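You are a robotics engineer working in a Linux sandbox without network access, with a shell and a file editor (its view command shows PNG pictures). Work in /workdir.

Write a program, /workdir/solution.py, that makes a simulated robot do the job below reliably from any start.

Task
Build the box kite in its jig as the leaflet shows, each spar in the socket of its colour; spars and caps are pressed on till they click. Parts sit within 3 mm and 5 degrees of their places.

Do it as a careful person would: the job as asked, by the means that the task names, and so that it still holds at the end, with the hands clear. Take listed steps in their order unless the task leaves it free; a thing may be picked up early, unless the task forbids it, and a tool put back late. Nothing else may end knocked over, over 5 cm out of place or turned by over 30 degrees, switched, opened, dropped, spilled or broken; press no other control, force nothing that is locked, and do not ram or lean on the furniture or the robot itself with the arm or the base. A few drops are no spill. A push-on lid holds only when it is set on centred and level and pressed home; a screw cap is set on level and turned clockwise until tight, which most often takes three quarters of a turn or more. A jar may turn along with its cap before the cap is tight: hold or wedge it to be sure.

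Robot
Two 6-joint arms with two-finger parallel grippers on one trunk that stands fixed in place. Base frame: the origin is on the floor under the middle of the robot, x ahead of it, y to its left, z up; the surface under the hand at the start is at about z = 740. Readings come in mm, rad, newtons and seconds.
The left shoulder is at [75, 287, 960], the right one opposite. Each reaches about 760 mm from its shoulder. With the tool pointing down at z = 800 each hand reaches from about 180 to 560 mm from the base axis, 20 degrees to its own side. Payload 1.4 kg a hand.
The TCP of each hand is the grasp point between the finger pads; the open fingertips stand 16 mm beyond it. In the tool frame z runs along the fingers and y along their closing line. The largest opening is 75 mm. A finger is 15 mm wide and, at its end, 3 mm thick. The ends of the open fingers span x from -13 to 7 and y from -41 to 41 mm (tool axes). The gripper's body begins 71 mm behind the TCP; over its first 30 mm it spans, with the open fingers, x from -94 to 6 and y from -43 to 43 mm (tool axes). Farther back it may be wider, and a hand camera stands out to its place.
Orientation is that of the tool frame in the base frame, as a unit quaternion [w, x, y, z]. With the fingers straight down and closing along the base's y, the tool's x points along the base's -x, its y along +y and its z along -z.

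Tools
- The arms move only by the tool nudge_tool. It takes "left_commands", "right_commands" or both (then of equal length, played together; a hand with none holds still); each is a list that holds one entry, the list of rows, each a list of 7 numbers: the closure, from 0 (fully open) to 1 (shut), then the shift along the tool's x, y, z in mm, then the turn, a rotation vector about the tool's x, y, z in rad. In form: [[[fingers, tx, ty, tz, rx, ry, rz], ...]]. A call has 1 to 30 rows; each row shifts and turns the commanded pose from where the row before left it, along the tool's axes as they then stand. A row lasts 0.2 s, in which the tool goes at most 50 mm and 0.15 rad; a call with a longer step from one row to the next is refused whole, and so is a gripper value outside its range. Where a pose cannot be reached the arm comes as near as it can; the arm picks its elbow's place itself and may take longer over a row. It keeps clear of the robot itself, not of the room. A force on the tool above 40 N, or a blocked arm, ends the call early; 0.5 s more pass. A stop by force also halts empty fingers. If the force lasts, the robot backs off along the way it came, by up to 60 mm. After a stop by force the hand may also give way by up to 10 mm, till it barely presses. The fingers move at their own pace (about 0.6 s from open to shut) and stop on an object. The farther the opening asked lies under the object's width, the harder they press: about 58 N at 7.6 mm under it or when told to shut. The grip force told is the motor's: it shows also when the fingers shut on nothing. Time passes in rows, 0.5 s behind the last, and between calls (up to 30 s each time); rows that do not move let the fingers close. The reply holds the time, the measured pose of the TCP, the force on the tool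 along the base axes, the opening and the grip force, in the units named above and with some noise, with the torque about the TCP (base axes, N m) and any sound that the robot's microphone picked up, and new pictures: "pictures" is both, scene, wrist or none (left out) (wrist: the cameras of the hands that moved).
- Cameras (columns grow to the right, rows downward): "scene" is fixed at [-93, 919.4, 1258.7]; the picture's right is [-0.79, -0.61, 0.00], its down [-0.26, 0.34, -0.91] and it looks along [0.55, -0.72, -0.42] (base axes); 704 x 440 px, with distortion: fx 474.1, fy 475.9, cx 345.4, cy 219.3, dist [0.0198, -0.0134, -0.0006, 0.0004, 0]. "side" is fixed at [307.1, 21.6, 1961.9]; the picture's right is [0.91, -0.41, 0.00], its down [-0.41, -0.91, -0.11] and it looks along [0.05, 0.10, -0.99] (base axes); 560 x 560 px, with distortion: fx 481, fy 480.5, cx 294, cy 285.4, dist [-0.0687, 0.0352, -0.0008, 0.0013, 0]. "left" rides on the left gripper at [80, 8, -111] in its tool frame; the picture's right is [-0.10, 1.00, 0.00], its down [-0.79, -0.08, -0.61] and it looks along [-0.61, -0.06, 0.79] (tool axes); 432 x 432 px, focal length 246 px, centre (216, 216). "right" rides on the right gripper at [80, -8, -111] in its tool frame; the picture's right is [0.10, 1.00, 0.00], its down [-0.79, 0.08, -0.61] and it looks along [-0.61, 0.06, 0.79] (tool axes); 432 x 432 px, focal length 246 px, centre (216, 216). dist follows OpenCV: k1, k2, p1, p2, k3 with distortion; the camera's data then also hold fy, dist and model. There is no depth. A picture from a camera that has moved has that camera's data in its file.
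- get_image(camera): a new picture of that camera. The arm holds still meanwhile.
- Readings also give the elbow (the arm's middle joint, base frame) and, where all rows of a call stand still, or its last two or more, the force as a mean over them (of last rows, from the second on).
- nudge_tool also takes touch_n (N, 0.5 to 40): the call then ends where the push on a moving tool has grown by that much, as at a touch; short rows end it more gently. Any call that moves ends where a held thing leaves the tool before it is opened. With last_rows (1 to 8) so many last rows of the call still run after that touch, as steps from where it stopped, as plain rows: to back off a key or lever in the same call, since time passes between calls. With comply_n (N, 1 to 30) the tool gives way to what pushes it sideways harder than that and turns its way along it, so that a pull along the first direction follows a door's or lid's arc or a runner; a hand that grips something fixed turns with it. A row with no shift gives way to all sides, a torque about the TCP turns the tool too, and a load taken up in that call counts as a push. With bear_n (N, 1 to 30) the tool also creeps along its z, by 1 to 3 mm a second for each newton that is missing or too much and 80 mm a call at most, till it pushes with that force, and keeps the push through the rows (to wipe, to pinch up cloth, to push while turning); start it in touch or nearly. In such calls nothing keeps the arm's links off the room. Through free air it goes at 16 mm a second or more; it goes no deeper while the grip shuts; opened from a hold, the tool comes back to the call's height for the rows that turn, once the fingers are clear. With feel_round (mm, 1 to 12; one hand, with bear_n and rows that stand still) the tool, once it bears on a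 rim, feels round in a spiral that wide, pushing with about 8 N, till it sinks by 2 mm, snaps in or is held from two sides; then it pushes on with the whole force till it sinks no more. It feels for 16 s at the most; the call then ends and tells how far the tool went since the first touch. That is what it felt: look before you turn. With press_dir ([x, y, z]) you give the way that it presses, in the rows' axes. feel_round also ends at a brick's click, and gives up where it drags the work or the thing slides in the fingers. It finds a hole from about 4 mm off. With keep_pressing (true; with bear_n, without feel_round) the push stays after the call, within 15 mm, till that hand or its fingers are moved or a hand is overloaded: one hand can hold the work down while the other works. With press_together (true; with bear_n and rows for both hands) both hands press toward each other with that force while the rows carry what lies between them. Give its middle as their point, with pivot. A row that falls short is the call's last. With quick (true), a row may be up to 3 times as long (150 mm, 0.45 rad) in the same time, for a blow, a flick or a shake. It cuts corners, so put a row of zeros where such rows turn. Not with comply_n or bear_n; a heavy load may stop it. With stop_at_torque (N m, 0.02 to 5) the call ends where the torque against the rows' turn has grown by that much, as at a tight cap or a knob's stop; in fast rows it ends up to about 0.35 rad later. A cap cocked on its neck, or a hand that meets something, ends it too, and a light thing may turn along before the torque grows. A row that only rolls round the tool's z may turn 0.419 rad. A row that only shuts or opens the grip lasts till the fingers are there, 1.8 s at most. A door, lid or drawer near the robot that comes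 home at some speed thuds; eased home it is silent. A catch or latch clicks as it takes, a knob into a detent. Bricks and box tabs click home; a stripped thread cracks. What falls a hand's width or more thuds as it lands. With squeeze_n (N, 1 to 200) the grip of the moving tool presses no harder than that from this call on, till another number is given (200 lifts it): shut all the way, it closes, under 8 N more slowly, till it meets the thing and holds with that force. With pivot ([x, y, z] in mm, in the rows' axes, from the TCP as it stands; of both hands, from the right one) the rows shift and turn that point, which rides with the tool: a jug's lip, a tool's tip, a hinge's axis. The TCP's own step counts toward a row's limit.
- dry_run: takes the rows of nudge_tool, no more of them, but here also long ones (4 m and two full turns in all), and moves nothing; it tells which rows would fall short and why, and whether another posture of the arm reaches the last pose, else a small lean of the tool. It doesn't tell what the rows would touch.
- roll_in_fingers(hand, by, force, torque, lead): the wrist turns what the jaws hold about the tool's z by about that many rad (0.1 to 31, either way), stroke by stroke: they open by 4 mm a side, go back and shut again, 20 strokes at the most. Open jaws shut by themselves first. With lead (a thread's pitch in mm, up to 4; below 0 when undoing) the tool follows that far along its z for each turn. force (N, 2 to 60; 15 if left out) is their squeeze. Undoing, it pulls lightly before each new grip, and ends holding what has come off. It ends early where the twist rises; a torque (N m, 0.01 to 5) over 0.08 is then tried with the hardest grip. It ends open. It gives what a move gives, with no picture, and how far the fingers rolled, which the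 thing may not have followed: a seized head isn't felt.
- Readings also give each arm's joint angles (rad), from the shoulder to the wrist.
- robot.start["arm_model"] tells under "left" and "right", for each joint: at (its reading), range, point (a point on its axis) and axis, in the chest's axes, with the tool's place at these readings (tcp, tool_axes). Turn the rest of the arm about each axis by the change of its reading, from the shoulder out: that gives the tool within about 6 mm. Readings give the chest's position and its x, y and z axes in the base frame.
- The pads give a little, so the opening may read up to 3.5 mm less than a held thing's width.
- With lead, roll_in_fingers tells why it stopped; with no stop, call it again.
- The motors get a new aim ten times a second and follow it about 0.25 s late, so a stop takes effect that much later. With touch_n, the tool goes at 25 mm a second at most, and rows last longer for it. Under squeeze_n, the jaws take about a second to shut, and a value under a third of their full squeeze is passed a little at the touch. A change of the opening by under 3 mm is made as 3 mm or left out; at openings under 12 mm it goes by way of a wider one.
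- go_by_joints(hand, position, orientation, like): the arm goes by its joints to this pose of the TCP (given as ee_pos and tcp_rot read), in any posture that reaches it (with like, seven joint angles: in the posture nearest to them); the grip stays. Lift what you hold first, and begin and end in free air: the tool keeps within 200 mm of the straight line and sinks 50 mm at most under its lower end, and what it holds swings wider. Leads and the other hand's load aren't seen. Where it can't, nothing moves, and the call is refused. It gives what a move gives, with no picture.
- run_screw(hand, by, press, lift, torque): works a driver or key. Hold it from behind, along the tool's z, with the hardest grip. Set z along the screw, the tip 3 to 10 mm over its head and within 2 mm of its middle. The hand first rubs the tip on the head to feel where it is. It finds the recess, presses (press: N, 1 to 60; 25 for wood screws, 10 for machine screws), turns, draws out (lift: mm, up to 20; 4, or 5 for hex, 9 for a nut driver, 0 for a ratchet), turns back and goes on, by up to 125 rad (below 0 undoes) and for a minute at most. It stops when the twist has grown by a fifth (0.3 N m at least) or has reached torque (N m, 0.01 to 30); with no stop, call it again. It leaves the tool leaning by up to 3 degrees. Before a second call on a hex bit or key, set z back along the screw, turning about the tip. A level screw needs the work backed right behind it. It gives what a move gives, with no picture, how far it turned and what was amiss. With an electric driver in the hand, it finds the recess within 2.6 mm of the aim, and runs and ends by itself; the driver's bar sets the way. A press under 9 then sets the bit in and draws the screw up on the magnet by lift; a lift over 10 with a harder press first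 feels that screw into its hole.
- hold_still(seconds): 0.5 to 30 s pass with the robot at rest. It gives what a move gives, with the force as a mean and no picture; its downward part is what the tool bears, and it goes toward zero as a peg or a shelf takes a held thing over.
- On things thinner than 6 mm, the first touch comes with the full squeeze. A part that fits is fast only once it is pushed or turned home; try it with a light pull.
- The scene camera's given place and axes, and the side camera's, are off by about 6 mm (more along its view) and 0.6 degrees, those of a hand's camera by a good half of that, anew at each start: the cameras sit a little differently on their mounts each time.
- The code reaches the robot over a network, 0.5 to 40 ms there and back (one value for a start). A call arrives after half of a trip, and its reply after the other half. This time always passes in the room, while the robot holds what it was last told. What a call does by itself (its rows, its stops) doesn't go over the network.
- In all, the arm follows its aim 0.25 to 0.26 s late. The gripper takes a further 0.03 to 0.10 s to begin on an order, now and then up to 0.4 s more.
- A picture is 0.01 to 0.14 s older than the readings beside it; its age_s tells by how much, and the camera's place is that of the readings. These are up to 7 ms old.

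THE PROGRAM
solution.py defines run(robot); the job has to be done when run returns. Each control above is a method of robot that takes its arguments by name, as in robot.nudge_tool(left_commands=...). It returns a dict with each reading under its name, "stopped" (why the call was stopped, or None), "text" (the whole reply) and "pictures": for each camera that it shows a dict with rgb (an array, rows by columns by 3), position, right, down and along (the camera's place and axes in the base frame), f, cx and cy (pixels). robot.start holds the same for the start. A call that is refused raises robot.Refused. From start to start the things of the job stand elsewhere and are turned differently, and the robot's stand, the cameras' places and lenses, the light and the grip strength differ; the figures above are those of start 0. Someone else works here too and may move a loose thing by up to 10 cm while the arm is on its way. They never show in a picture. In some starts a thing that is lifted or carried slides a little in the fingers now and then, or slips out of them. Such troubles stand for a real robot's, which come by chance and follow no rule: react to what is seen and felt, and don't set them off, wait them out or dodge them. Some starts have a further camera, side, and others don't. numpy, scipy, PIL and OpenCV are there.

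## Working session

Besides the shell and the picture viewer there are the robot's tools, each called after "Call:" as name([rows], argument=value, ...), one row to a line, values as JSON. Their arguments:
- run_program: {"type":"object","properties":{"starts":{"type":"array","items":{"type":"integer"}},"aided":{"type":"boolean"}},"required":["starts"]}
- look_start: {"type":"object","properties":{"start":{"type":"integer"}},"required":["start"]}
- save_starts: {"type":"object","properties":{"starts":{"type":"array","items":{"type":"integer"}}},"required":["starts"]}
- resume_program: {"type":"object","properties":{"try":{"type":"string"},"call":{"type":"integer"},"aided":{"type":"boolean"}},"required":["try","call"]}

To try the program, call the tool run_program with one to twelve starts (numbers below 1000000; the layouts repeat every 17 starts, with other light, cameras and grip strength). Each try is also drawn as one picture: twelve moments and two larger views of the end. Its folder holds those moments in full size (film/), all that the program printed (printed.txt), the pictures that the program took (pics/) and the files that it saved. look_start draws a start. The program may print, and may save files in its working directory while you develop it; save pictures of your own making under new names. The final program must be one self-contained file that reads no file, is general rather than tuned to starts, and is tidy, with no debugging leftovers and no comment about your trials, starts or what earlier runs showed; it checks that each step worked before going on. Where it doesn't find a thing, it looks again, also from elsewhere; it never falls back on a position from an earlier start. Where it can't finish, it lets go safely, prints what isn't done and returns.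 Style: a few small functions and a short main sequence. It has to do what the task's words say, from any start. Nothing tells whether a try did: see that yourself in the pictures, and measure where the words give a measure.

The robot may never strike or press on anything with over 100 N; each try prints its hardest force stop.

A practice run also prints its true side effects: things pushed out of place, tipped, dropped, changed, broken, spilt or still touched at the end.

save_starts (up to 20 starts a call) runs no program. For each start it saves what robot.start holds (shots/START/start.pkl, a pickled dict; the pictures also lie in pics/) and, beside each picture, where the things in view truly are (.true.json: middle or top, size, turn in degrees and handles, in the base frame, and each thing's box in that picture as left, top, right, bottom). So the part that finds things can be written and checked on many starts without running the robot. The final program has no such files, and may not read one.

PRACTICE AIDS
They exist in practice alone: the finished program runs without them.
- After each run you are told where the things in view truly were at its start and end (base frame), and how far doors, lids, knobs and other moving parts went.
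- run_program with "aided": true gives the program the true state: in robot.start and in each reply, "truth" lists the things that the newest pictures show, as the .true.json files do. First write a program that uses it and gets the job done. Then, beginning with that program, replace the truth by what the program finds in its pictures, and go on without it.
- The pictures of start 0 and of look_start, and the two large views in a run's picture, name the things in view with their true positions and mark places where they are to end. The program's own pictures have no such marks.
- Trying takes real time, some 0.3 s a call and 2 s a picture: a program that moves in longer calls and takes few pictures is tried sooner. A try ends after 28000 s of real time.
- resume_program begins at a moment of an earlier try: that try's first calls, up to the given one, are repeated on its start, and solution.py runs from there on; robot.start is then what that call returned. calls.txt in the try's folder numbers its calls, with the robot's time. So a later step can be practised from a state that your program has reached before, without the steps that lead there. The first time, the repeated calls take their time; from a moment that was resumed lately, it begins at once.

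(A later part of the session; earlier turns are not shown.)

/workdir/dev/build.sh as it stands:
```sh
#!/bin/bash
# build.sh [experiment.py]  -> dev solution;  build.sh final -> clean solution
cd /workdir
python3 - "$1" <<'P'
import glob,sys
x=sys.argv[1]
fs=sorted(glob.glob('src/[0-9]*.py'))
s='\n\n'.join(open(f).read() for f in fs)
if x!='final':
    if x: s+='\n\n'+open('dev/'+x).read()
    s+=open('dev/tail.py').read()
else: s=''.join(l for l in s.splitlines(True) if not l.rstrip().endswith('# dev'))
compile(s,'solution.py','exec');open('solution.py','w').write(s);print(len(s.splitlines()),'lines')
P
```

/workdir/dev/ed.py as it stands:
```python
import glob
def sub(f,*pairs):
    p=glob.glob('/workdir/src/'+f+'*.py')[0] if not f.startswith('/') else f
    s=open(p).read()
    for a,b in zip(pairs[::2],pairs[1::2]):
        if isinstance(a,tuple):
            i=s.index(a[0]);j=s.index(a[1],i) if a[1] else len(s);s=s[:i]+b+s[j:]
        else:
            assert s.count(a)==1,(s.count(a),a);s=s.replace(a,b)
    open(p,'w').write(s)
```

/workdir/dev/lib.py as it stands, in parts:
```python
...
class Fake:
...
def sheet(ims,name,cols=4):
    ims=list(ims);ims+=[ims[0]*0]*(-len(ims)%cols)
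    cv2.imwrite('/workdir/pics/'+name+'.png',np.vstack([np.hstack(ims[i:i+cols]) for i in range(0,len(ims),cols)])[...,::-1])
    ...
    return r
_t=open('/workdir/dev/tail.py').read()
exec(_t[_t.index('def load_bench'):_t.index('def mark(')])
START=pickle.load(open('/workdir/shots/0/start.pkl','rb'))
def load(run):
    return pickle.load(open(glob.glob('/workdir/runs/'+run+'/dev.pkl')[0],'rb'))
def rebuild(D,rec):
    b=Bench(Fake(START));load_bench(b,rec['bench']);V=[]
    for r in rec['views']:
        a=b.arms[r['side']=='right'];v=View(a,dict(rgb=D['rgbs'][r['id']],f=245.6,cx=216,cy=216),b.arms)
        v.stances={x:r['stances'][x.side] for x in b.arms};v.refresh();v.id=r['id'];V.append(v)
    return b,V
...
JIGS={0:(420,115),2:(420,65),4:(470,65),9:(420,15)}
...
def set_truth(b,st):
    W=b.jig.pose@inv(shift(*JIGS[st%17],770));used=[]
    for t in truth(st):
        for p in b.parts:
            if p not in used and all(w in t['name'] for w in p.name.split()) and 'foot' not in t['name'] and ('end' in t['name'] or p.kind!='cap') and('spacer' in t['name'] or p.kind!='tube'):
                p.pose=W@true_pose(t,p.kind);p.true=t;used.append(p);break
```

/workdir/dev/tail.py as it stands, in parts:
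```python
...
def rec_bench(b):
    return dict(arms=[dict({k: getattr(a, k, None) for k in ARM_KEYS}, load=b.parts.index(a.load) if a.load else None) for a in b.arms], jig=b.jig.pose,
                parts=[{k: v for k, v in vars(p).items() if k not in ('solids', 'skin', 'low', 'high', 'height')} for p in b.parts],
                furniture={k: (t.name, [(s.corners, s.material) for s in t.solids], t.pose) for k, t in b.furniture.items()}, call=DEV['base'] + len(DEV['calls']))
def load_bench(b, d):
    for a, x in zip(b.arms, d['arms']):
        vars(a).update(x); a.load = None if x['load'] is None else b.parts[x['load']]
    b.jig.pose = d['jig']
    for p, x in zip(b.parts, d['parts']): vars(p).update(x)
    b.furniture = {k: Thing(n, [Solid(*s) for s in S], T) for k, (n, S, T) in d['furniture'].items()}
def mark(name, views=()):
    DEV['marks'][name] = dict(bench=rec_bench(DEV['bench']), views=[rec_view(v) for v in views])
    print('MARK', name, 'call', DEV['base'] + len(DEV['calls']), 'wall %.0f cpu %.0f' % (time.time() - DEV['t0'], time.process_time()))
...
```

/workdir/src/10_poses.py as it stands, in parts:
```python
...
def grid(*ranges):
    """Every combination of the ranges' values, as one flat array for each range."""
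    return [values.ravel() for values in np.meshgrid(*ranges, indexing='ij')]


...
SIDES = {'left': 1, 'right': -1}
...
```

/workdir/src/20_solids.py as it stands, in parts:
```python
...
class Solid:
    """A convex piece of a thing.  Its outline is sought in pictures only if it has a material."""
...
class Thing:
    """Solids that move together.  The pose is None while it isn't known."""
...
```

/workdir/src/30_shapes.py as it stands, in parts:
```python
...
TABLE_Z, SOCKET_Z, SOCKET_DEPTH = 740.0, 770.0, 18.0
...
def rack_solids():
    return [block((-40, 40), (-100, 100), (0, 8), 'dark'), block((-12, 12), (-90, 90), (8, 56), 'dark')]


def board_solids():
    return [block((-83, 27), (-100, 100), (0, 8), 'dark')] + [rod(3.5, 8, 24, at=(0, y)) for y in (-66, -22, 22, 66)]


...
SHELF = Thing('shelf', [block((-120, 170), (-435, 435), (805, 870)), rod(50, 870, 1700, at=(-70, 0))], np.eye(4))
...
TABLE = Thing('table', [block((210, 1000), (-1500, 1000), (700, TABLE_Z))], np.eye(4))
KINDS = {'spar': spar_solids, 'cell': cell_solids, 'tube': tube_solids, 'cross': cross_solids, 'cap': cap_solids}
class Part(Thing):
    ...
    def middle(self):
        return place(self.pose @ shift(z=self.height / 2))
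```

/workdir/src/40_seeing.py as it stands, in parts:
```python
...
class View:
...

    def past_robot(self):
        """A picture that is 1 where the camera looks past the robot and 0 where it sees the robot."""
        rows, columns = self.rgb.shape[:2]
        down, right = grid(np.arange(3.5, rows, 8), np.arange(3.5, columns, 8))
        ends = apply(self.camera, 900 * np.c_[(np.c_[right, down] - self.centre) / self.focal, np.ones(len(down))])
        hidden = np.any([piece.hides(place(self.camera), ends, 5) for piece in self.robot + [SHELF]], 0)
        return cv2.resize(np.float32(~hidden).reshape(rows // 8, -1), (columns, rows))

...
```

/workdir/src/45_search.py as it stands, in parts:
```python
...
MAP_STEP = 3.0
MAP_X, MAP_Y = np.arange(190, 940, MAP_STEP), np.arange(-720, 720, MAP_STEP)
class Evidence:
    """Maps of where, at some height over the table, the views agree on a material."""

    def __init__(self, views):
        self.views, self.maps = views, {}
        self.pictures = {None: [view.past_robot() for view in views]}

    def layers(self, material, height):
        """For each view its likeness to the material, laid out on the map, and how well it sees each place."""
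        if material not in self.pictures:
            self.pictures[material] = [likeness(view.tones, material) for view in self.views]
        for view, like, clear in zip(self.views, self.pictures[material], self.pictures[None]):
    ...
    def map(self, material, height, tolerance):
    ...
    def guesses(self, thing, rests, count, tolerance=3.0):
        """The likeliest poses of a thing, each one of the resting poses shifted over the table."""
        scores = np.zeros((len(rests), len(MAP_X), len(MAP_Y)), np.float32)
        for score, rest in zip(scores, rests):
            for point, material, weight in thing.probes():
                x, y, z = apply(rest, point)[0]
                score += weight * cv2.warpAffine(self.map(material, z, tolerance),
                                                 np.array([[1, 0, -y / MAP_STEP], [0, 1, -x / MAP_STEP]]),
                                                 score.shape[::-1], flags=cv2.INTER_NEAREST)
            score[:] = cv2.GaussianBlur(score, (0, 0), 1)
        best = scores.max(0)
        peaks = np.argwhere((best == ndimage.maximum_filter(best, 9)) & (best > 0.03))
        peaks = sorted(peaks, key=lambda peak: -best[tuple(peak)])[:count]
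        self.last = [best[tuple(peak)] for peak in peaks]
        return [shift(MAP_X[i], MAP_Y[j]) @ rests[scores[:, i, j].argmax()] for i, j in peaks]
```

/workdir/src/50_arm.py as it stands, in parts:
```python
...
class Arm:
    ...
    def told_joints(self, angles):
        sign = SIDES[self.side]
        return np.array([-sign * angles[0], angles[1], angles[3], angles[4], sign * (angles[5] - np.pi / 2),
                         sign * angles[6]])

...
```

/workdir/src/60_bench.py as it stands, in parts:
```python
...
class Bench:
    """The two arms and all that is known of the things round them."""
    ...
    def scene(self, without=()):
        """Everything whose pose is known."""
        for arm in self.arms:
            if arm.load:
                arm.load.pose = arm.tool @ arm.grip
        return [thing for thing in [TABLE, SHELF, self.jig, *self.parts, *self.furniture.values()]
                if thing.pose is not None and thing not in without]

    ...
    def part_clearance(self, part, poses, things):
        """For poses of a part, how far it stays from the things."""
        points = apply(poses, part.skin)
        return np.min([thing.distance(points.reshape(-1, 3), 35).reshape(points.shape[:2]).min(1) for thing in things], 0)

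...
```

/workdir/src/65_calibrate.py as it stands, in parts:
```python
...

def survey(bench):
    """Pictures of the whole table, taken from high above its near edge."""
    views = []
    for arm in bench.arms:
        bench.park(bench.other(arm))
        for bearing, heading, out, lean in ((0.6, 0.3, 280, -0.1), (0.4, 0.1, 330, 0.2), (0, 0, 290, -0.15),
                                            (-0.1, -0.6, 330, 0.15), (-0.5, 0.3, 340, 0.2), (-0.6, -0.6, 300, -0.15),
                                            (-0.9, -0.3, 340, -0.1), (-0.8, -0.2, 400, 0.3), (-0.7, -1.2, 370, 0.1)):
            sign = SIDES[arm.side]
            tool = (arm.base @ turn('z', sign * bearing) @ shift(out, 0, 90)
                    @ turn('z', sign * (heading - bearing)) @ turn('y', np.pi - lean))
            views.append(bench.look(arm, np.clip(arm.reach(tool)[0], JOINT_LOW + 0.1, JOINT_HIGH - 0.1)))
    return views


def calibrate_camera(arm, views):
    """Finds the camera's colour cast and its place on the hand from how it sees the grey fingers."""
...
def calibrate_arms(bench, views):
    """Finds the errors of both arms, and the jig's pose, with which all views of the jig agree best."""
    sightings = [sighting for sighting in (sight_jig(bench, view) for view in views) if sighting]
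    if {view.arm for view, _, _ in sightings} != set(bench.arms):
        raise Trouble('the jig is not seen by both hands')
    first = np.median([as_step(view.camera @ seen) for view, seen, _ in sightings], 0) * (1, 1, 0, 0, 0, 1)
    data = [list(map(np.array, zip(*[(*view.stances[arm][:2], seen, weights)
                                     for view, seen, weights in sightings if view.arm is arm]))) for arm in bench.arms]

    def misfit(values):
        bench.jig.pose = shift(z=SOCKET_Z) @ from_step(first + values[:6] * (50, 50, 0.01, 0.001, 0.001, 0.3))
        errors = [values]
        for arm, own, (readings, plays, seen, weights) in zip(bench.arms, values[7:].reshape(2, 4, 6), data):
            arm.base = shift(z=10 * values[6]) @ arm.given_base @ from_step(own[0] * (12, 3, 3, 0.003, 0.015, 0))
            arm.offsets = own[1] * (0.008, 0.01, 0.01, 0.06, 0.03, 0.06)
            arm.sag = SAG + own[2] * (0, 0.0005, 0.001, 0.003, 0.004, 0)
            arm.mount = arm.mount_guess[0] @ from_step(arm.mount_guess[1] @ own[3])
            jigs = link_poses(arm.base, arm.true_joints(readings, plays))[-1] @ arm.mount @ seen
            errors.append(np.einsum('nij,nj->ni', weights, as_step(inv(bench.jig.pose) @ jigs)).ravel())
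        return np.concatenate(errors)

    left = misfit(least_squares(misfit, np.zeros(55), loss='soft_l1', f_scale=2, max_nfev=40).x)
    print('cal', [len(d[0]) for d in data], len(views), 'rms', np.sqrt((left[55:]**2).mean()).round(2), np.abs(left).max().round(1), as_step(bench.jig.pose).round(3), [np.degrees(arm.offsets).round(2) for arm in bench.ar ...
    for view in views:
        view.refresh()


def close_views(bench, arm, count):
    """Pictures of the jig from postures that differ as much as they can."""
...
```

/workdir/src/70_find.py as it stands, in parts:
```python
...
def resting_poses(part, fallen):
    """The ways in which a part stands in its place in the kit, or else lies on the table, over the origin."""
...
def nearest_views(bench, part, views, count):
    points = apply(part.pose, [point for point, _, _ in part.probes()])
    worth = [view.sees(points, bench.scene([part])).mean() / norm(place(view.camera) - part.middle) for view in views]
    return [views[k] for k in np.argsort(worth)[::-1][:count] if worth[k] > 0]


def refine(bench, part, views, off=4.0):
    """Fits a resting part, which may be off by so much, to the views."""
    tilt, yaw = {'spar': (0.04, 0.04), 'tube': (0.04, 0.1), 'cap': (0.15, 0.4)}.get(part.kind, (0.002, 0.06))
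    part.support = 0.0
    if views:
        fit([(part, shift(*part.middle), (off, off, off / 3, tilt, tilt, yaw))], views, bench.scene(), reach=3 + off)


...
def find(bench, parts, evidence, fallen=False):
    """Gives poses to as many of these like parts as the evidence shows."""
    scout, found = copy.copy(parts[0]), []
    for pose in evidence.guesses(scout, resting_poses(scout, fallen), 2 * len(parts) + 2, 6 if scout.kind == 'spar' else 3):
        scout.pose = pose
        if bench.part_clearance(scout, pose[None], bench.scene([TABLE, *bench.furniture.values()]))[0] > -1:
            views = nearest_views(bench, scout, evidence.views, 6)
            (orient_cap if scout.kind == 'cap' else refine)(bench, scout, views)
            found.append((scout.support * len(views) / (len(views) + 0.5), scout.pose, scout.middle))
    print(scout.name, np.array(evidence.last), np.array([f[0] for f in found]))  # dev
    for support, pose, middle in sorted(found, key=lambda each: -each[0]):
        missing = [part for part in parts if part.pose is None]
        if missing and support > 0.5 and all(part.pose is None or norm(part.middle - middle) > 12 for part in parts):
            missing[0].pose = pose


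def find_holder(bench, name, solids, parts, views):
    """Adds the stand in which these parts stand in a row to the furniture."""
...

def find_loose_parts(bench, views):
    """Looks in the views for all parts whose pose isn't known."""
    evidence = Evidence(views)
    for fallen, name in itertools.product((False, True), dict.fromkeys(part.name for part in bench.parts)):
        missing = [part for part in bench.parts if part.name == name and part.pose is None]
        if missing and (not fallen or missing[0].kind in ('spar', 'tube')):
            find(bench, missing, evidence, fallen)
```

View /workdir/pics/c1.png

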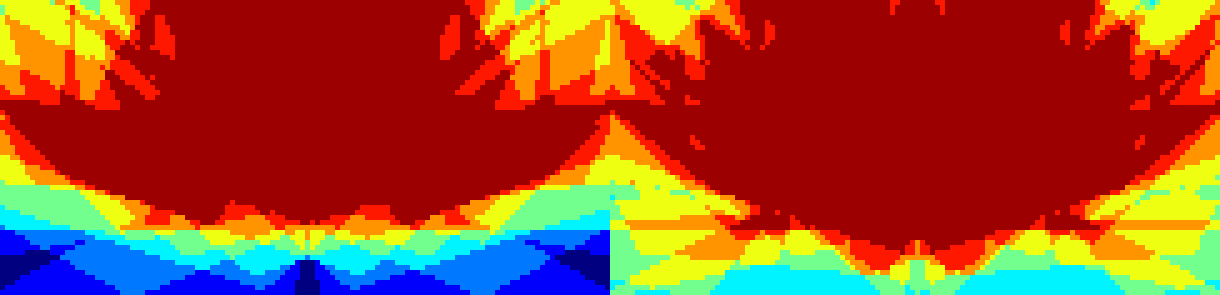

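```bash
cd /workdir/dev; python3 - <<'E'
from ed import sub
sub('65',('        for bearing, heading, out, lean in ((0.6','            sign = SIDES'),'''        for bearing, heading, out, lean in SURVEY:
''','def survey(bench):','''# for the left hand: its bearing from the shoulder, its heading, how far out it is, its lean
SURVEY = [(0.7, 0.3, 230, -0.2), (0.4, 0.1, 330, 0.2), (0.2, 1.0, 260, -0.1), (0, 0, 200, -0.15),
          (-0.1, -0.6, 330, 0.15), (-0.5, 0.3, 340, 0.2), (-0.7, -0.7, 240, -0.2), (-1.1, -0.4, 300, -0.2),
          (-0.8, -0.2, 400, 0.3), (-0.7, -1.2, 370, 0.1)]


def survey(bench):''',"for arm in bench.arms])\n    for view in views:","for arm in bench.arms])  # dev\n    for view in views:")
sub('40','''    def past_robot(self):
        """A picture that is 1 where the camera looks past the robot and 0 where it sees the robot."""''','''    def past(self, things):
        """A picture that is 1 where the camera looks past the robot and these things, and else 0."""''','self.robot + [SHELF]]','self.robot + things]')
sub('45','''    """Maps of where, at some height over the table, the views agree on a material."""

    def __init__(self, views):''','''    """Maps of where, at some height over the table, the views agree on a material.  Known things are left out."""

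    def __init__(self, views, known=()):''','view.past_robot()','view.past([SHELF, *known])',
'''        self.last = [best[tuple(peak)] for peak in peaks]
''','''        self.last = [best[tuple(peak)] for peak in peaks]  # dev
''',
'''for i, j in peaks]
''','''for i, j in peaks]


class Clutter:
    """Steep hills over all places that show neither the table nor a known thing, for the arms to keep clear of."""

    name, pose, SLOPE, TOP = 'clutter', np.eye(4), 2.5, TABLE_Z + 270

    def __init__(self, evidence):
        likes, weights = map(np.array, zip(*evidence.layers('table', TABLE_Z)))
        table = ndimage.uniform_filter(likes * (weights > 0.2), (1, 5, 5)).max(0) > 0.45
        strange = (weights > 0.2).any(0) & ~ndimage.maximum_filter(table, 3) & (MAP_X > 280)[:, None]
        strange = ndimage.binary_opening(ndimage.binary_fill_holes(strange), np.ones((11, 11)))
        inside = ndimage.distance_transform_edt(strange) - ndimage.distance_transform_edt(~strange)
        self.heights = TABLE_Z + 15 + self.SLOPE * MAP_STEP * inside

    def distance(self, points, far):
        cells = (points[:, :2] - (MAP_X[0], MAP_Y[0])).T / MAP_STEP
        over = points[:, 2] - ndimage.map_coordinates(self.heights, cells, order=0, mode='nearest')
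        return np.maximum(over / np.hypot(1, self.SLOPE), points[:, 2] - self.TOP)

    def hides(self, eye, points, grow):
        return np.zeros(len(points), bool)
''')
sub('70',('    scout, found = copy','            views = nearest'),'''    scout, found = copy.copy(parts[0]), []
    solid = bench.scene([TABLE, bench.furniture.get('rack'), bench.furniture.get('board')])
    for pose in evidence.guesses(scout, resting_poses(scout, fallen), 40, 6 if scout.kind == 'spar' else 3):
        scout.pose = pose
        if len(found) < len(parts) + 3 and bench.part_clearance(scout, pose[None], solid)[0] > -3:
''',('def find_loose_parts',''),'''def find_loose_parts(bench, views, kinds=tuple(KINDS)):
    """Looks in the views for all parts of these kinds whose pose isn't known."""
    evidence = Evidence(views)
    for fallen, name in itertools.product((False, True), dict.fromkeys(part.name for part in bench.parts)):
        missing = [part for part in bench.parts if part.name == name and part.kind in kinds and part.pose is None]
        if missing and (not fallen or missing[0].kind in ('spar', 'tube')):
            find(bench, missing, evidence, fallen)


def take_stock(bench, views):
    """Finds the parts, their stands and whatever else is on the table."""
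    find_loose_parts(bench, views, ('spar', 'cell', 'cross', 'tube'))
    for name, solids, kind in (('rack', rack_solids(), 'spar'), ('board', board_solids(), 'tube')):
        find_holder(bench, name, solids, [part for part in bench.parts if part.kind == kind], views)
    bench.furniture['clutter'] = Clutter(Evidence(views, bench.scene([TABLE])))
    find_loose_parts(bench, views)
''')
sub('/workdir/dev/tail.py',"furniture={k: (t.name, [(s.corners, s.material) for s in t.solids], t.pose) for","furniture={k: t.heights if k == 'clutter' else (t.name, [(s.corners, s.material) for s in t.solids], t.pose) for",
"    b.furniture = {k: Thing(n, [Solid(*s) for s in S], T) for k, (n, S, T) in d['furniture'].items()}\n","""    b.furniture = {}
    for k, x in d['furniture'].items():
        if k == 'clutter': b.furniture[k] = Clutter.__new__(Clutter); b.furniture[k].heights = x
        else: b.furniture[k] = Thing(x[0], [Solid(*s) for s in x[1]], x[2])
""")
E
cat > c6.py <<'E'
from lib import *
ims=[]
for st in JIGS:
    D=load(f'014_start{st}');b,V=rebuild(D,D['marks']['cal1']);b.parts=Bench(Fake(START)).parts;set_truth(b,st);T=[(p.name,p.middle) for p in b.parts]
    for p in b.parts: p.pose=None
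    t=time.time();take_stock(b,V);print('time',time.time()-t,[None if p.pose is None else round(float(min(norm(p.middle-m) for n,m in T if n==p.name)),1) for p in b.parts],[(k,round(f.support,2)) for k,f in b.furniture.items() if k!='clutter'])
    E=Evidence(V);L,W=map(np.array,zip(*E.layers('table',740)));A=(cv2.blur(np.moveaxis(L*(W>.2),0,-1),(3,3))).max(-1)
    X,Y=grid(MAP_X,MAP_Y);K=(np.min([t.distance(np.c_[X,Y,X*0+z],5) for t in b.scene([TABLE,b.furniture['clutter']]) for z in (746,760)],0)<1).reshape(A.shape)
    ims.append(np.uint8(np.clip(np.dstack([(b.furniture['clutter'].heights-740)/200,A*.6,K])[::-1,::-1]*255,0,255)))
sheet(ims,'c1',2)
E
python3 c6.py | grep -v -e spar -e cell -e cross
```

```text
 0.09] [0.64 0.05 0.06 0.06]
 0.04] [0.62 0.09 0.09 0.05]
 0.05] [0.69 0.19 0.16 0.14]
 0.06] [0.67 0.09 0.09 0.04]
 0.07] [0.74 0.16 0.1  0.11]
 0.06] [0.81 0.11 0.16 0.11]
 0.1 ] [0.73 0.17 0.11 0.2 ]
tube [0.47 0.44 0.43 0.43 0.42 0.35 0.33 0.3  0.3  0.28 0.28 0.27 0.27 0.24 0.23 0.22 0.22 0.21 0.21 0.2  0.2  0.19 0.19 0.19 0.18 0.18 0.18 0.18 0.18 0.18 0.18 0.18 0.18 0.17 0.17 0.17 0.17 0.17 0.17
 0.17] [0.89 0.9  0.52 0.88 0.9  0.33 0.3 ]
cap [0.7  0.57 0.49 0.48 0.48 0.47 0.44 0.37 0.33 0.25 0.18 0.17 0.16 0.15 0.15 0.15 0.14 0.14 0.14 0.13 0.13 0.13 0.13 0.12 0.12 0.11 0.11 0.11 0.1  0.1  0.1  0.1  0.1  0.1  0.09 0.09 0.09 0.09 0.09
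 0.09] [0.91 0.75 0.55 0.64 0.   0.33 0.34]
time 11.726760149002075 [0.4, 1.7, 0.8, 2.1, 1.3, 1.8, 1.8, 1.2, 1.1, 1.0, 1.1, 0.7, 1.3, 1.4, 1.5] [('rack', np.float64(0.64)), ('board', np.float64(0.84))]
 0.07] [0.66 0.12 0.16 0.15]
 0.04] [0.62 0.1  0.06 0.08]
 0.05] [0.65 0.11 0.14 0.13]
 0.06] [0.66 0.07 0.08 0.11]
 0.07] [0.76 0.16 0.11 0.19]
 0.06] [0.79 0.14 0.17 0.12]
 0.1 ] [0.8  0.27 0.23 0.21]
tube [0.45 0.44 0.39 0.39 0.38 0.34 0.33 0.33 0.3  0.28 0.26 0.26 0.26 0.25 0.24 0.23 0.23 0.23 0.23 0.22 0.22 0.21 0.2  0.2  0.19 0.19 0.19 0.18 0.18 0.18 0.18 0.17 0.17 0.17 0.16 0.16 0.16 0.16 0.16
 0.16] [0.8  0.8  0.81 0.5  0.79 0.3  0.18]
cap [0.69 0.59 0.55 0.54 0.54 0.43 0.37 0.33 0.31 0.31 0.27 0.25 0.19 0.16 0.16 0.16 0.16 0.15 0.15 0.14 0.14 0.14 0.14 0.13 0.13 0.13 0.12 0.12 0.12 0.12 0.12 0.12 0.12 0.11 0.11 0.11 0.11 0.1  0.1
 0.1 ] [0.9  0.79 0.76 0.28 0.16 0.23 0.18]
time 7.7402024269104 [1.5, 1.9, 2.0, 1.7, 1.5, 1.2, 1.3, 1.7, 1.1, 1.1, 1.3, 1.7, 1.3, 0.5, None] [('rack', np.float64(0.67)), ('board', np.float64(0.79))]
 0.07] [0.67 0.11 0.04 0.13]
 0.04] [0.62 0.06 0.1  0.1 ]
 0.04] [0.66 0.17 0.13 0.13]
 0.05] [0.66 0.13 0.12 0.08]
 0.08] [0.8  0.11 0.11 0.11]
 0.06] [0.75 0.12 0.13 0.11]
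 0.11] [0.8  0.23 0.17 0.22]
tube [0.5  0.46 0.46 0.44 0.41 0.33 0.28 0.26 0.26 0.25 0.24 0.24 0.24 0.23 0.23 0.22 0.21 0.21 0.21 0.2  0.2  0.2  0.2  0.19 0.19 0.19 0.19 0.18 0.18 0.18 0.18 0.18 0.18 0.18 0.17 0.17 0.17 0.17 0.16
 0.15] [0.88 0.85 0.84 0.85 0.56 0.35 0.19]
cap [0.74 0.57 0.57 0.55 0.5  0.49 0.48 0.47 0.46 0.38 0.34 0.25 0.22 0.22 0.21 0.21 0.2  0.2  0.19 0.17 0.15 0.15 0.14 0.14 0.14 0.13 0.13 0.12 0.12 0.12 0.12 0.12 0.11 0.11 0.11 0.11 0.1  0.1  0.1
 0.1 ] [0.9  0.91 0.81 0.86 0.   0.31 0.47]
time 7.474654674530029 [0.6, 1.7, 1.2, 1.7, 1.5, 1.8, 1.5, 1.3, 1.4, 1.1, 1.4, 0.2, 1.5, 2.7, 1.0] [('rack', np.float64(0.7)), ('board', np.float64(0.84))]
 0.08] [0.61 0.02 0.04 0.12]
 0.04] [0.6  0.1  0.11 0.05]
 0.05] [0.65 0.19 0.14 0.13]
 0.06] [0.64 0.12 0.08 0.05]
 0.07] [0.69 0.08 0.17 0.25]
 0.06] [0.78 0.11 0.1  0.11]
 0.11] [0.82 0.08 0.23 0.27]
tube [0.5  0.47 0.43 0.42 0.41 0.36 0.3  0.28 0.26 0.24 0.23 0.23 0.23 0.22 0.22 0.21 0.21 0.21 0.21 0.2  0.2  0.2  0.2  0.2  0.19 0.19 0.19 0.18 0.18 0.18 0.18 0.18 0.18 0.17 0.17 0.17 0.17 0.17 0.16
 0.16] [0.79 0.81 0.73 0.79 0.52 0.2  0.26]
cap [0.7  0.57 0.53 0.52 0.51 0.47 0.44 0.4  0.38 0.3  0.29 0.23 0.21 0.19 0.19 0.18 0.17 0.15 0.15 0.14 0.14 0.13 0.13 0.12 0.12 0.12 0.12 0.11 0.11 0.11 0.1  0.1  0.1  0.1  0.09 0.09 0.09 0.09 0.09
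 0.09] [0.85 0.87 0.84 0.89 0.   0.   0.21]
time 7.485687017440796 [1.1, 1.2, 0.5, 2.2, 1.6, 2.0, 1.4, 1.7, 1.6, 1.7, 1.6, 0.8, 0.7, 1.0, 1.4] [('rack', np.float64(0.59)), ('board', np.float64(0.63))]
```

View /workdir/pics/c1.png

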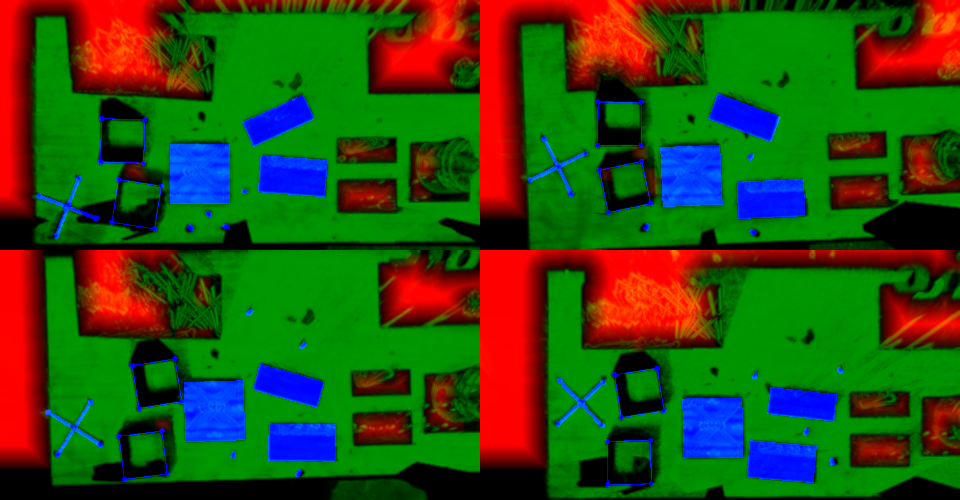

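```bash
cd /workdir/dev; python3 - <<'E'
from ed import sub
sub('45',('    def __init__(self, evidence):','        inside ='),'''    def __init__(self, views, known):
        evidence = Evidence(views, known)
        likes, weights = map(np.array, zip(*evidence.layers('table', TABLE_Z)))
        strange = ndimage.uniform_filter(((0.25 - likes) * weights).sum(0), 3) > 0.1
        for cell in [thing for thing in known if 'cell' in thing.name]:
            spots = np.c_[np.argwhere(strange) * MAP_STEP + (MAP_X[0], MAP_Y[0]), [cell.middle[2]] * strange.sum()]
            strange[strange] = cell.distance(spots, 50) > 50          # its colour tints the table round it
        strange = ndimage.binary_opening(ndimage.binary_fill_holes(strange), np.ones((11, 11)))
''')
sub('45','''        evidence = Evidence(views, known)
        likes, weights = map(np.array, zip(*evidence.layers(''','''        likes, weights = map(np.array, zip(*Evidence(views, known).layers(''')
sub('70',"Clutter(Evidence(views, bench.scene([TABLE])))","Clutter(views, bench.scene([TABLE]))","np.array(evidence.last), ","")
sub('45','''        self.last = [best[tuple(peak)] for peak in peaks]  # dev
''','')
E
python3 c6.py | grep time
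```

```text
time 7.329843044281006 [0.4, 1.7, 0.8, 2.1, 1.3, 1.8, 1.8, 1.2, 1.1, 1.0, 1.1, 0.7, 1.3, 1.4, 1.5] [('rack', np.float64(0.64)), ('board', np.float64(0.84))]
time 7.699040174484253 [1.5, 1.9, 2.0, 1.7, 1.5, 1.2, 1.3, 1.7, 1.1, 1.1, 1.3, 1.7, 1.3, 0.5, None] [('rack', np.float64(0.67)), ('board', np.float64(0.79))]
time 7.6840784549713135 [0.6, 1.7, 1.2, 1.7, 1.5, 1.8, 1.5, 1.3, 1.4, 1.1, 1.4, 0.2, 1.5, 2.7, 1.0] [('rack', np.float64(0.7)), ('board', np.float64(0.84))]
time 7.822338819503784 [1.1, 1.2, 0.5, 2.2, 1.6, 2.0, 1.4, 1.7, 1.6, 1.7, 1.6, 0.8, 0.7, 1.0, 1.4] [('rack', np.float64(0.59)), ('board', np.float64(0.63))]
```

View /workdir/pics/c1.png

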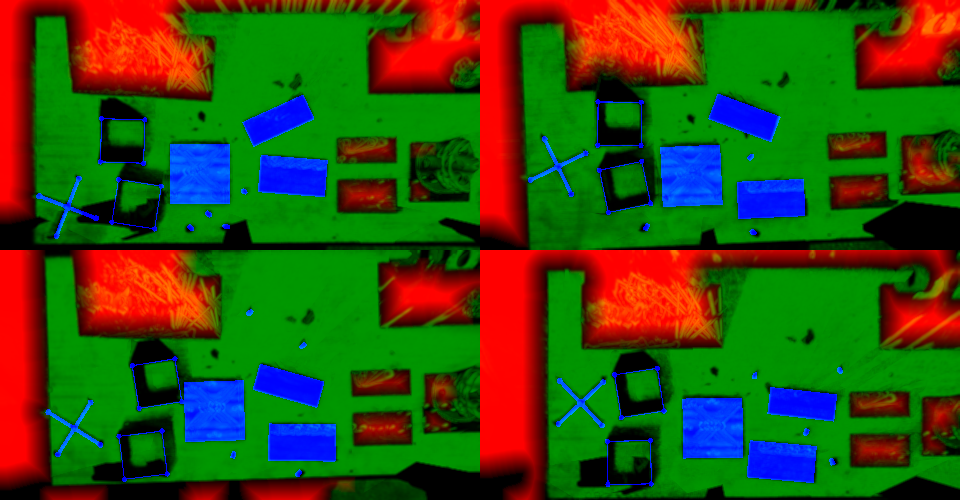

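```bash
cd /workdir/dev; python3 - <<'E'
from ed import sub
sub('45',"strange = ndimage.uniform_filter(((0.25 - likes) * weights).sum(0), 3) > 0.1","strange = (ndimage.uniform_filter(((0.25 - likes) * weights).sum(0), 3) > 0.1) & (MAP_X > 280)[:, None]")
sub('60',"        return np.minimum(np.min(gaps, 0), 35)\n","        return np.minimum(gaps, 35)\n",
'"""For rows of joint angles, how far the arm stays from the things and from itself."""','"""How far the arm stays from itself and from each thing, for rows of joint angles."""',
"max(arm.gap, arm.opening), things)\n","max(arm.gap, arm.opening), things).min(0)\n","+ list(avoid)) > 25","+ list(avoid)).min(0) > 25")
E
cat > x2.py <<'E'
def run(robot):
    b=Bench(robot)
    views=survey(b)
    for a in b.arms: calibrate_camera(a,views)
    calibrate_arms(b,views); calibrate_arms(b,views); mark('cal1',views)
    take_stock(b,views)
    for a in b.arms[::-1]: views+=close_views(b,a,9)
    calibrate_arms(b,views)
    for p in b.parts:
        if p.pose is not None: refine(b,p,nearest_views(b,p,views,8))
    take_stock(b,views[:20])
    print([(p.name,None if p.pose is None else round(p.support,2)) for p in b.parts])
    mark('cal2',views)
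E
./build.sh x2.py
```

```text
1038 lines
```

Call:
run_program(starts=[0,4,7,13], aided=true)

```text
start 0: the program ran to its end; ended at 261 s after 87 calls; force stops 0; side effects: none; picture: runs/015_start0/film.png
truly, at the start (base frame, mm): spacer tube middle [444.0, -102.0, 778.0], turned -95.0 degrees; spacer tube middle [441.0, -145.0, 778.0], turned -95.0 degrees; spacer tube middle [437.0, -189.0, 778.0], turned -95.0 degrees; spacer tube middle [434.0, -233.0, 778.0], turned -95.0 degrees; red sail cell middle [329.0, 305.0, 777.0], turned -99.0 degrees; yellow sail cell middle [519.0, 346.0, 777.0], turned -92.0 degrees; head cross middle [321.0, 513.0, 748.0], turned 114.0 degrees; red long spar middle [572.0, -100.0, 876.0], turned -66.0 degrees; end cap middle [261.0, 37.0, 748.0], turned 165.0 degrees; yellow long spar middle [608.0, -181.0, 876.0], turned -66.0 degrees; end cap middle [298.0, 88.0, 748.0], turned 56.0 degrees; green long spar middle [554.0, -60.0, 876.0], turned -66.0 degrees; end cap middle [366.0, -19.0, 749.0], turned 63.0 degrees; blue long spar middle [590.0, -140.0, 876.0], turned -66.0 degrees; end cap middle [258.0, 141.0, 749.0], turned 45.0 degrees; red rung middle [326.0, -448.0, 782.0], turned -90.0 degrees
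truly, at the end (base frame, mm): spacer tube middle [444.0, -102.0, 778.0], turned -95.0 degrees; spacer tube middle [441.0, -145.0, 778.0], turned -95.0 degrees; spacer tube middle [437.0, -189.0, 778.0], turned -95.0 degrees; spacer tube middle [434.0, -233.0, 778.0], turned -95.0 degrees; red sail cell middle [329.0, 305.0, 777.0], turned -99.0 degrees; yellow sail cell middle [519.0, 346.0, 777.0], turned -92.0 degrees; head cross middle [321.0, 513.0, 748.0], turned 114.0 degrees; red long spar middle [572.0, -100.0, 876.0], turned -66.0 degrees; end cap middle [261.0, 37.0, 748.0], turned 165.0 degrees; yellow long spar middle [608.0, -181.0, 876.0], turned -66.0 degrees; end cap middle [298.0, 88.0, 748.0], turned 56.0 degrees; green long spar middle [554.0, -60.0, 876.0], turned -66.0 degrees; end cap middle [366.0, -19.0, 749.0], turned 63.0 degrees; blue long spar middle [590.0, -140.0, 876.0], turned -66.0 degrees; end cap middle [258.0, 141.0, 749.0], turned 45.0 degrees; foot cross middle [420.0, 115.0, 759.0], turned -90.0 degrees
cal [4, 5] 20 rms 0.5 1.6 [428.02 113.64 770.    -0.     0.    -0.  ] [array([-0.13, -0.1 , -0.31, -2.67, -0.17,  1.27]), array([ 0.11, -0.17, -0.33, -2.04, -0.35, -1.5 ])]
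cal [4, 5] 20 rms 0.48 1.5 [428.85 113.81 770.    -0.     0.    -0.  ] [array([-0.12, -0.12, -0.29, -2.69, -0.18,  1.26]), array([ 0.1 , -0.2 , -0.28, -2.1 , -0.32, -1.49])]
MARK cal1 call 43 wall 91 cpu 24
red spar [0.65 0.05 0.13 0.09]
blue spar [0.62 0.08 0.04 0.08]
green spar [0.69 0.11 0.11 0.11]
yellow spar [0.66 0.05 0.1  0.06]
red cell [0.73 0.09 0.14 0.2 ]
yellow cell [0.82 0.16 0.1  0.1 ]
cross [0.76 0.1  0.04 0.21]
tube [0.87 0.89 0.88 0.89 0.53 0.29 0.29]
cap [0.91 0.85 0.89 0.79 0.   0.22 0.29]
cal [13, 14] 38 rms 0.75 2.9 [430.54 114.64 770.    -0.     0.    -0.  ] [array([ 0.05, -0.15,  0.23, -3.19, -0.27,  1.15]), array([-0.07, -0.06,  0.42, -2.88, -0.11, -1.21])]
[('red spar', np.float64(0.9)), ('blue spar', np.float64(0.84)), ('green spar', np.float64(0.87)), ('yellow spar', np.float64(0.91)), ('red cell', np.float64(0.69)), ('yellow cell', np.float64(0.88)), ('cross', np.float64(0.8)), ('tube', np.float64(0.92)), ('tube', np.float64(0.92)), ('tube', np.float64(0.96)), ('tube', np.float64(0.9)), ('cap', np.float64(0.94)), ('cap', np.float64(0.82)), ('cap', np.float64(0.85)), ('cap', np.float64(0.8))]
MARK cal2 call 87 wall 226 cpu 55
MARK end call 87 wall 226 cpu 55

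start 4: the program ran to its end; ended at 263 s after 85 calls; force stops 0; side effects: none; picture: runs/015_start4/film.png
truly, at the start (base frame, mm): spacer tube middle [398.0, -130.0, 778.0], turned -93.0 degrees; spacer tube middle [396.0, -174.0, 778.0], turned -93.0 degrees; spacer tube middle [394.0, -218.0, 778.0], turned -93.0 degrees; spacer tube middle [392.0, -262.0, 778.0], turned -93.0 degrees; red sail cell middle [344.0, 283.0, 777.0], turned -85.0 degrees; yellow sail cell middle [557.0, 235.0, 777.0], turned -173.0 degrees; head cross middle [431.0, 486.0, 748.0], turned 101.0 degrees; red long spar middle [549.0, -140.0, 876.0], turned -107.0 degrees; end cap middle [274.0, -180.0, 749.0], turned 147.0 degrees; yellow long spar middle [522.0, -224.0, 876.0], turned -107.0 degrees; end cap middle [658.0, -205.0, 749.0], turned 77.0 degrees; green long spar middle [562.0, -98.0, 876.0], turned -107.0 degrees; end cap middle [337.0, 12.0, 748.0], turned 158.0 degrees; blue long spar middle [535.0, -182.0, 876.0], turned -107.0 degrees; end cap middle [761.0, -49.0, 749.0], turned 115.0 degrees; green rung middle [376.0, -456.0, 782.0], turned -90.0 degrees
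truly, at the end (base frame, mm): spacer tube middle [398.0, -130.0, 778.0], turned -93.0 degrees; spacer tube middle [396.0, -174.0, 778.0], turned -93.0 degrees; spacer tube middle [394.0, -218.0, 778.0], turned -93.0 degrees; spacer tube middle [392.0, -262.0, 778.0], turned -93.0 degrees; red sail cell middle [344.0, 283.0, 777.0], turned -85.0 degrees; yellow sail cell middle [557.0, 235.0, 777.0], turned -173.0 degrees; head cross middle [431.0, 486.0, 748.0], turned 101.0 degrees; red long spar middle [549.0, -140.0, 876.0], turned -107.0 degrees; end cap middle [274.0, -180.0, 749.0], turned 147.0 degrees; yellow long spar middle [522.0, -224.0, 876.0], turned -107.0 degrees; end cap middle [658.0, -205.0, 749.0], turned 77.0 degrees; green long spar middle [562.0, -98.0, 876.0], turned -107.0 degrees; end cap middle [337.0, 12.0, 748.0], turned 158.0 degrees; blue long spar middle [535.0, -182.0, 876.0], turned -107.0 degrees; end cap middle [761.0, -49.0, 749.0], turned 115.0 degrees; foot cross middle [470.0, 65.0, 759.0], turned -90.0 degrees
cal [6, 7] 20 rms 0.67 2.1 [466.85  67.97 770.     0.     0.     0.01] [array([-0.08,  0.22,  0.1 ,  2.39,  0.33,  2.51]), array([ 0.18, -0.01, -0.31, -1.86,  1.41, -1.07])]
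cal [6, 7] 20 rms 0.63 2.0 [467.11  68.42 770.     0.     0.     0.01] [array([-0.05,  0.24,  0.1 ,  2.38,  0.34,  2.52]), array([ 0.17,  0.02, -0.19, -2.04,  1.43, -1.04])]
MARK cal1 call 43 wall 93 cpu 23
red spar [0.66 0.11 0.04 0.03]
blue spar [0.63 0.06 0.05 0.06]
green spar [0.64 0.13 0.13 0.14]
yellow spar [0.67 0.1  0.13 0.07]
red cell [0.79 0.16 0.09 0.11]
yellow cell [0.77 0.11 0.13 0.17]
cross [0.81 0.21 0.1  0.21]
tube [0.88 0.88 0.9  0.89 0.59 0.31 0.28]
cap [0.91 0.9  0.9  0.85 0.   0.   0.29]
cal [13, 16] 38 rms 1.5 11.8 [467.89  68.2  770.     0.     0.     0.01] [array([ 0.08,  0.31, -0.02,  2.34,  0.28,  2.48]), array([ 0.03,  0.2 , -0.39, -1.91,  1.51, -0.96])]
[('red spar', np.float64(0.88)), ('blue spar', np.float64(0.84)), ('green spar', np.float64(0.86)), ('yellow spar', np.float64(0.9)), ('red cell', np.float64(0.84)), ('yellow cell', np.float64(0.81)), ('cross', np.float64(0.83)), ('tube', np.float64(0.88)), ('tube', np.float64(0.91)), ('tube', np.float64(0.96)), ('tube', np.float64(0.84)), ('cap', np.float64(0.91)), ('cap', np.float64(0.89)), ('cap', np.float64(0.98)), ('cap', np.float64(0.96))]
MARK cal2 call 85 wall 225 cpu 53
MARK end call 85 wall 225 cpu 53

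start 7: the program ran to its end; ended at 274 s after 89 calls; force stops 0; side effects: none; picture: runs/015_start7/film.png
truly, at the start (base frame, mm): spacer tube middle [476.0, -40.0, 778.0], turned -91.0 degrees; spacer tube middle [475.0, -84.0, 778.0], turned -91.0 degrees; spacer tube middle [475.0, -128.0, 778.0], turned -91.0 degrees; spacer tube middle [474.0, -172.0, 778.0], turned -91.0 degrees; red sail cell middle [417.0, 293.0, 777.0], turned -74.0 degrees; yellow sail cell middle [640.0, 375.0, 777.0], turned -33.0 degrees; head cross middle [406.0, 495.0, 748.0], turned -94.0 degrees; red long spar middle [578.0, -120.0, 876.0], turned -82.0 degrees; end cap middle [340.0, 41.0, 749.0], turned 108.0 degrees; yellow long spar middle [591.0, -207.0, 876.0], turned -82.0 degrees; end cap middle [732.0, -13.0, 748.0], turned -148.0 degrees; green long spar middle [572.0, -76.0, 876.0], turned -82.0 degrees; end cap middle [391.0, 80.0, 749.0], turned 104.0 degrees; blue long spar middle [585.0, -164.0, 876.0], turned -82.0 degrees; end cap middle [351.0, -247.0, 749.0], turned -73.0 degrees; red rung middle [426.0, -448.0, 782.0], turned -90.0 degrees
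truly, at the end (base frame, mm): spacer tube middle [476.0, -40.0, 778.0], turned -91.0 degrees; spacer tube middle [475.0, -84.0, 778.0], turned -91.0 degrees; spacer tube middle [475.0, -128.0, 778.0], turned -91.0 degrees; spacer tube middle [474.0, -172.0, 778.0], turned -91.0 degrees; red sail cell middle [417.0, 293.0, 777.0], turned -74.0 degrees; yellow sail cell middle [640.0, 375.0, 777.0], turned -33.0 degrees; head cross middle [406.0, 495.0, 748.0], turned -94.0 degrees; red long spar middle [578.0, -120.0, 876.0], turned -82.0 degrees; end cap middle [340.0, 41.0, 749.0], turned 108.0 degrees; yellow long spar middle [591.0, -207.0, 876.0], turned -82.0 degrees; end cap middle [732.0, -13.0, 748.0], turned -148.0 degrees; green long spar middle [572.0, -76.0, 876.0], turned -82.0 degrees; end cap middle [391.0, 80.0, 749.0], turned 104.0 degrees; blue long spar middle [585.0, -164.0, 876.0], turned -82.0 degrees; end cap middle [351.0, -247.0, 749.0], turned -73.0 degrees; foot cross middle [520.0, 115.0, 759.0], turned -90.0 degrees
cal [6, 5] 20 rms 0.66 2.5 [520.11 112.25 770.    -0.     0.    -0.01] [array([-0.05, -0.25,  0.18,  2.2 , -0.72, -3.56]), array([ 0.26, -0.16, -0.55, -2.86, -1.61,  0.67])]
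cal [6, 5] 20 rms 0.59 1.5 [520.49 112.43 770.    -0.     0.    -0.01] [array([-0.05, -0.22,  0.2 ,  2.16, -0.71, -3.56]), array([ 0.26, -0.17, -0.39, -2.99, -1.61,  0.62])]
MARK cal1 call 43 wall 77 cpu 20
red spar [0.12 0.64 0.06 0.09]
blue spar [0.57 0.02 0.04 0.06]
green spar [0.65 0.12 0.13 0.12]
yellow spar [0.61 0.14 0.07 0.06]
red cell [0.76 0.1  0.15 0.16]
yellow cell [0.79 0.15 0.16 0.12]
cross [0.81 0.24 0.22 0.21]
tube [0.88 0.86 0.61 0.87 0.86 0.35 0.31]
cap [0.9  0.89 0.87 0.9  0.37 0.18 0.34]
cal [15, 14] 38 rms 1.98 18.8 [521.73 112.95 770.     0.     0.    -0.  ] [array([ 0.07, -0.23,  0.75,  1.79, -0.77, -3.59]), array([ 0.15, -0.32,  0.13, -3.71, -1.64,  0.76])]
[('red spar', np.float64(0.85)), ('blue spar', np.float64(0.79)), ('green spar', np.float64(0.89)), ('yellow spar', np.float64(0.86)), ('red cell', np.float64(0.81)), ('yellow cell', np.float64(0.84)), ('cross', np.float64(0.82)), ('tube', np.float64(0.95)), ('tube', np.float64(0.85)), ('tube', np.float64(0.89)), ('tube', np.float64(0.79)), ('cap', np.float64(0.8)), ('cap', np.float64(0.95)), ('cap', np.float64(0.87)), ('cap', np.float64(0.86))]
MARK cal2 call 89 wall 221 cpu 52
MARK end call 89 wall 221 cpu 52

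start 13: the program ran to its end; ended at 270 s after 87 calls; force stops 0; side effects: none; picture: runs/015_start13/film.png
truly, at the start (base frame, mm): spacer tube middle [394.0, -117.0, 778.0], turned -88.0 degrees; spacer tube middle [395.0, -161.0, 778.0], turned -88.0 degrees; spacer tube middle [397.0, -205.0, 778.0], turned -88.0 degrees; spacer tube middle [398.0, -249.0, 778.0], turned -88.0 degrees; red sail cell middle [360.0, 259.0, 777.0], turned -80.0 degrees; yellow sail cell middle [581.0, 262.0, 777.0], turned 104.0 degrees; head cross middle [438.0, 458.0, 748.0], turned -19.0 degrees; red long spar middle [518.0, -127.0, 876.0], turned -91.0 degrees; end cap middle [324.0, -41.0, 749.0], turned 97.0 degrees; yellow long spar middle [516.0, -215.0, 876.0], turned -91.0 degrees; end cap middle [718.0, -133.0, 748.0], turned 170.0 degrees; green long spar middle [519.0, -83.0, 876.0], turned -91.0 degrees; end cap middle [600.0, -61.0, 749.0], turned -128.0 degrees; blue long spar middle [517.0, -171.0, 876.0], turned -91.0 degrees; end cap middle [289.0, -275.0, 748.0], turned -6.0 degrees; parts board middle [368.0, -183.0, 752.0], turned -88.0 degrees
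truly, at the end (base frame, mm): spacer tube middle [394.0, -117.0, 778.0], turned -88.0 degrees; spacer tube middle [395.0, -161.0, 778.0], turned -88.0 degrees; spacer tube middle [397.0, -205.0, 778.0], turned -88.0 degrees; spacer tube middle [398.0, -249.0, 778.0], turned -88.0 degrees; red sail cell middle [360.0, 259.0, 777.0], turned -80.0 degrees; yellow sail cell middle [581.0, 262.0, 777.0], turned 104.0 degrees; head cross middle [438.0, 458.0, 748.0], turned -19.0 degrees; red long spar middle [518.0, -127.0, 876.0], turned -91.0 degrees; end cap middle [324.0, -41.0, 749.0], turned 97.0 degrees; yellow long spar middle [516.0, -215.0, 876.0], turned -91.0 degrees; end cap middle [718.0, -133.0, 748.0], turned 170.0 degrees; green long spar middle [519.0, -83.0, 876.0], turned -91.0 degrees; end cap middle [600.0, -61.0, 749.0], turned -128.0 degrees; blue long spar middle [517.0, -171.0, 876.0], turned -91.0 degrees; end cap middle [289.0, -275.0, 748.0], turned -6.0 degrees; foot cross middle [470.0, 65.0, 759.0], turned -90.0 degrees
cal [6, 6] 20 rms 0.68 1.9 [452.46  66.54 770.     0.     0.     0.  ] [array([-0.38,  0.  ,  0.13,  2.99,  0.62, -0.59]), array([0.3 , 0.11, 0.1 , 4.25, 0.63, 2.11])]
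cal [6, 6] 20 rms 0.7 2.2 [451.35  66.43 770.     0.     0.     0.  ] [array([-0.39,  0.04,  0.08,  3.01,  0.61, -0.6 ]), array([0.31, 0.1 , 0.08, 4.3 , 0.62, 2.07])]
MARK cal1 call 43 wall 88 cpu 21
red spar [0.66 0.15 0.17 0.11]
blue spar [0.63 0.04 0.03 0.04]
green spar [0.67 0.14 0.13 0.13]
yellow spar [0.66 0.05 0.09 0.14]
red cell [0.73 0.09 0.09 0.14]
yellow cell [0.78 0.16 0.09 0.11]
cross [0.8  0.1  0.11 0.21]
tube [0.89 0.91 0.89 0.88 0.53 0.29 0.28]
cap [0.86 0.9  0.89 0.79 0.   0.   0.  ]
cal [14, 15] 38 rms 2.77 14.8 [452.36  66.48 770.     0.     0.     0.01] [array([-0.23,  0.57,  0.46,  2.78,  0.51, -0.79]), array([0.18, 0.15, 0.14, 4.35, 0.64, 2.23])]
[('red spar', np.float64(0.86)), ('blue spar', np.float64(0.82)), ('green spar', np.float64(0.85)), ('yellow spar', np.float64(0.85)), ('red cell', np.float64(0.72)), ('yellow cell', np.float64(0.82)), ('cross', np.float64(0.82)), ('tube', np.float64(0.95)), ('tube', np.float64(0.92)), ('tube', np.float64(0.91)), ('tube', np.float64(0.92)), ('cap', np.float64(0.89)), ('cap', np.float64(0.94)), ('cap', np.float64(0.94)), ('cap', np.float64(0.8))]
MARK cal2 call 87 wall 224 cpu 52
MARK end call 87 wall 224 cpu 52
```

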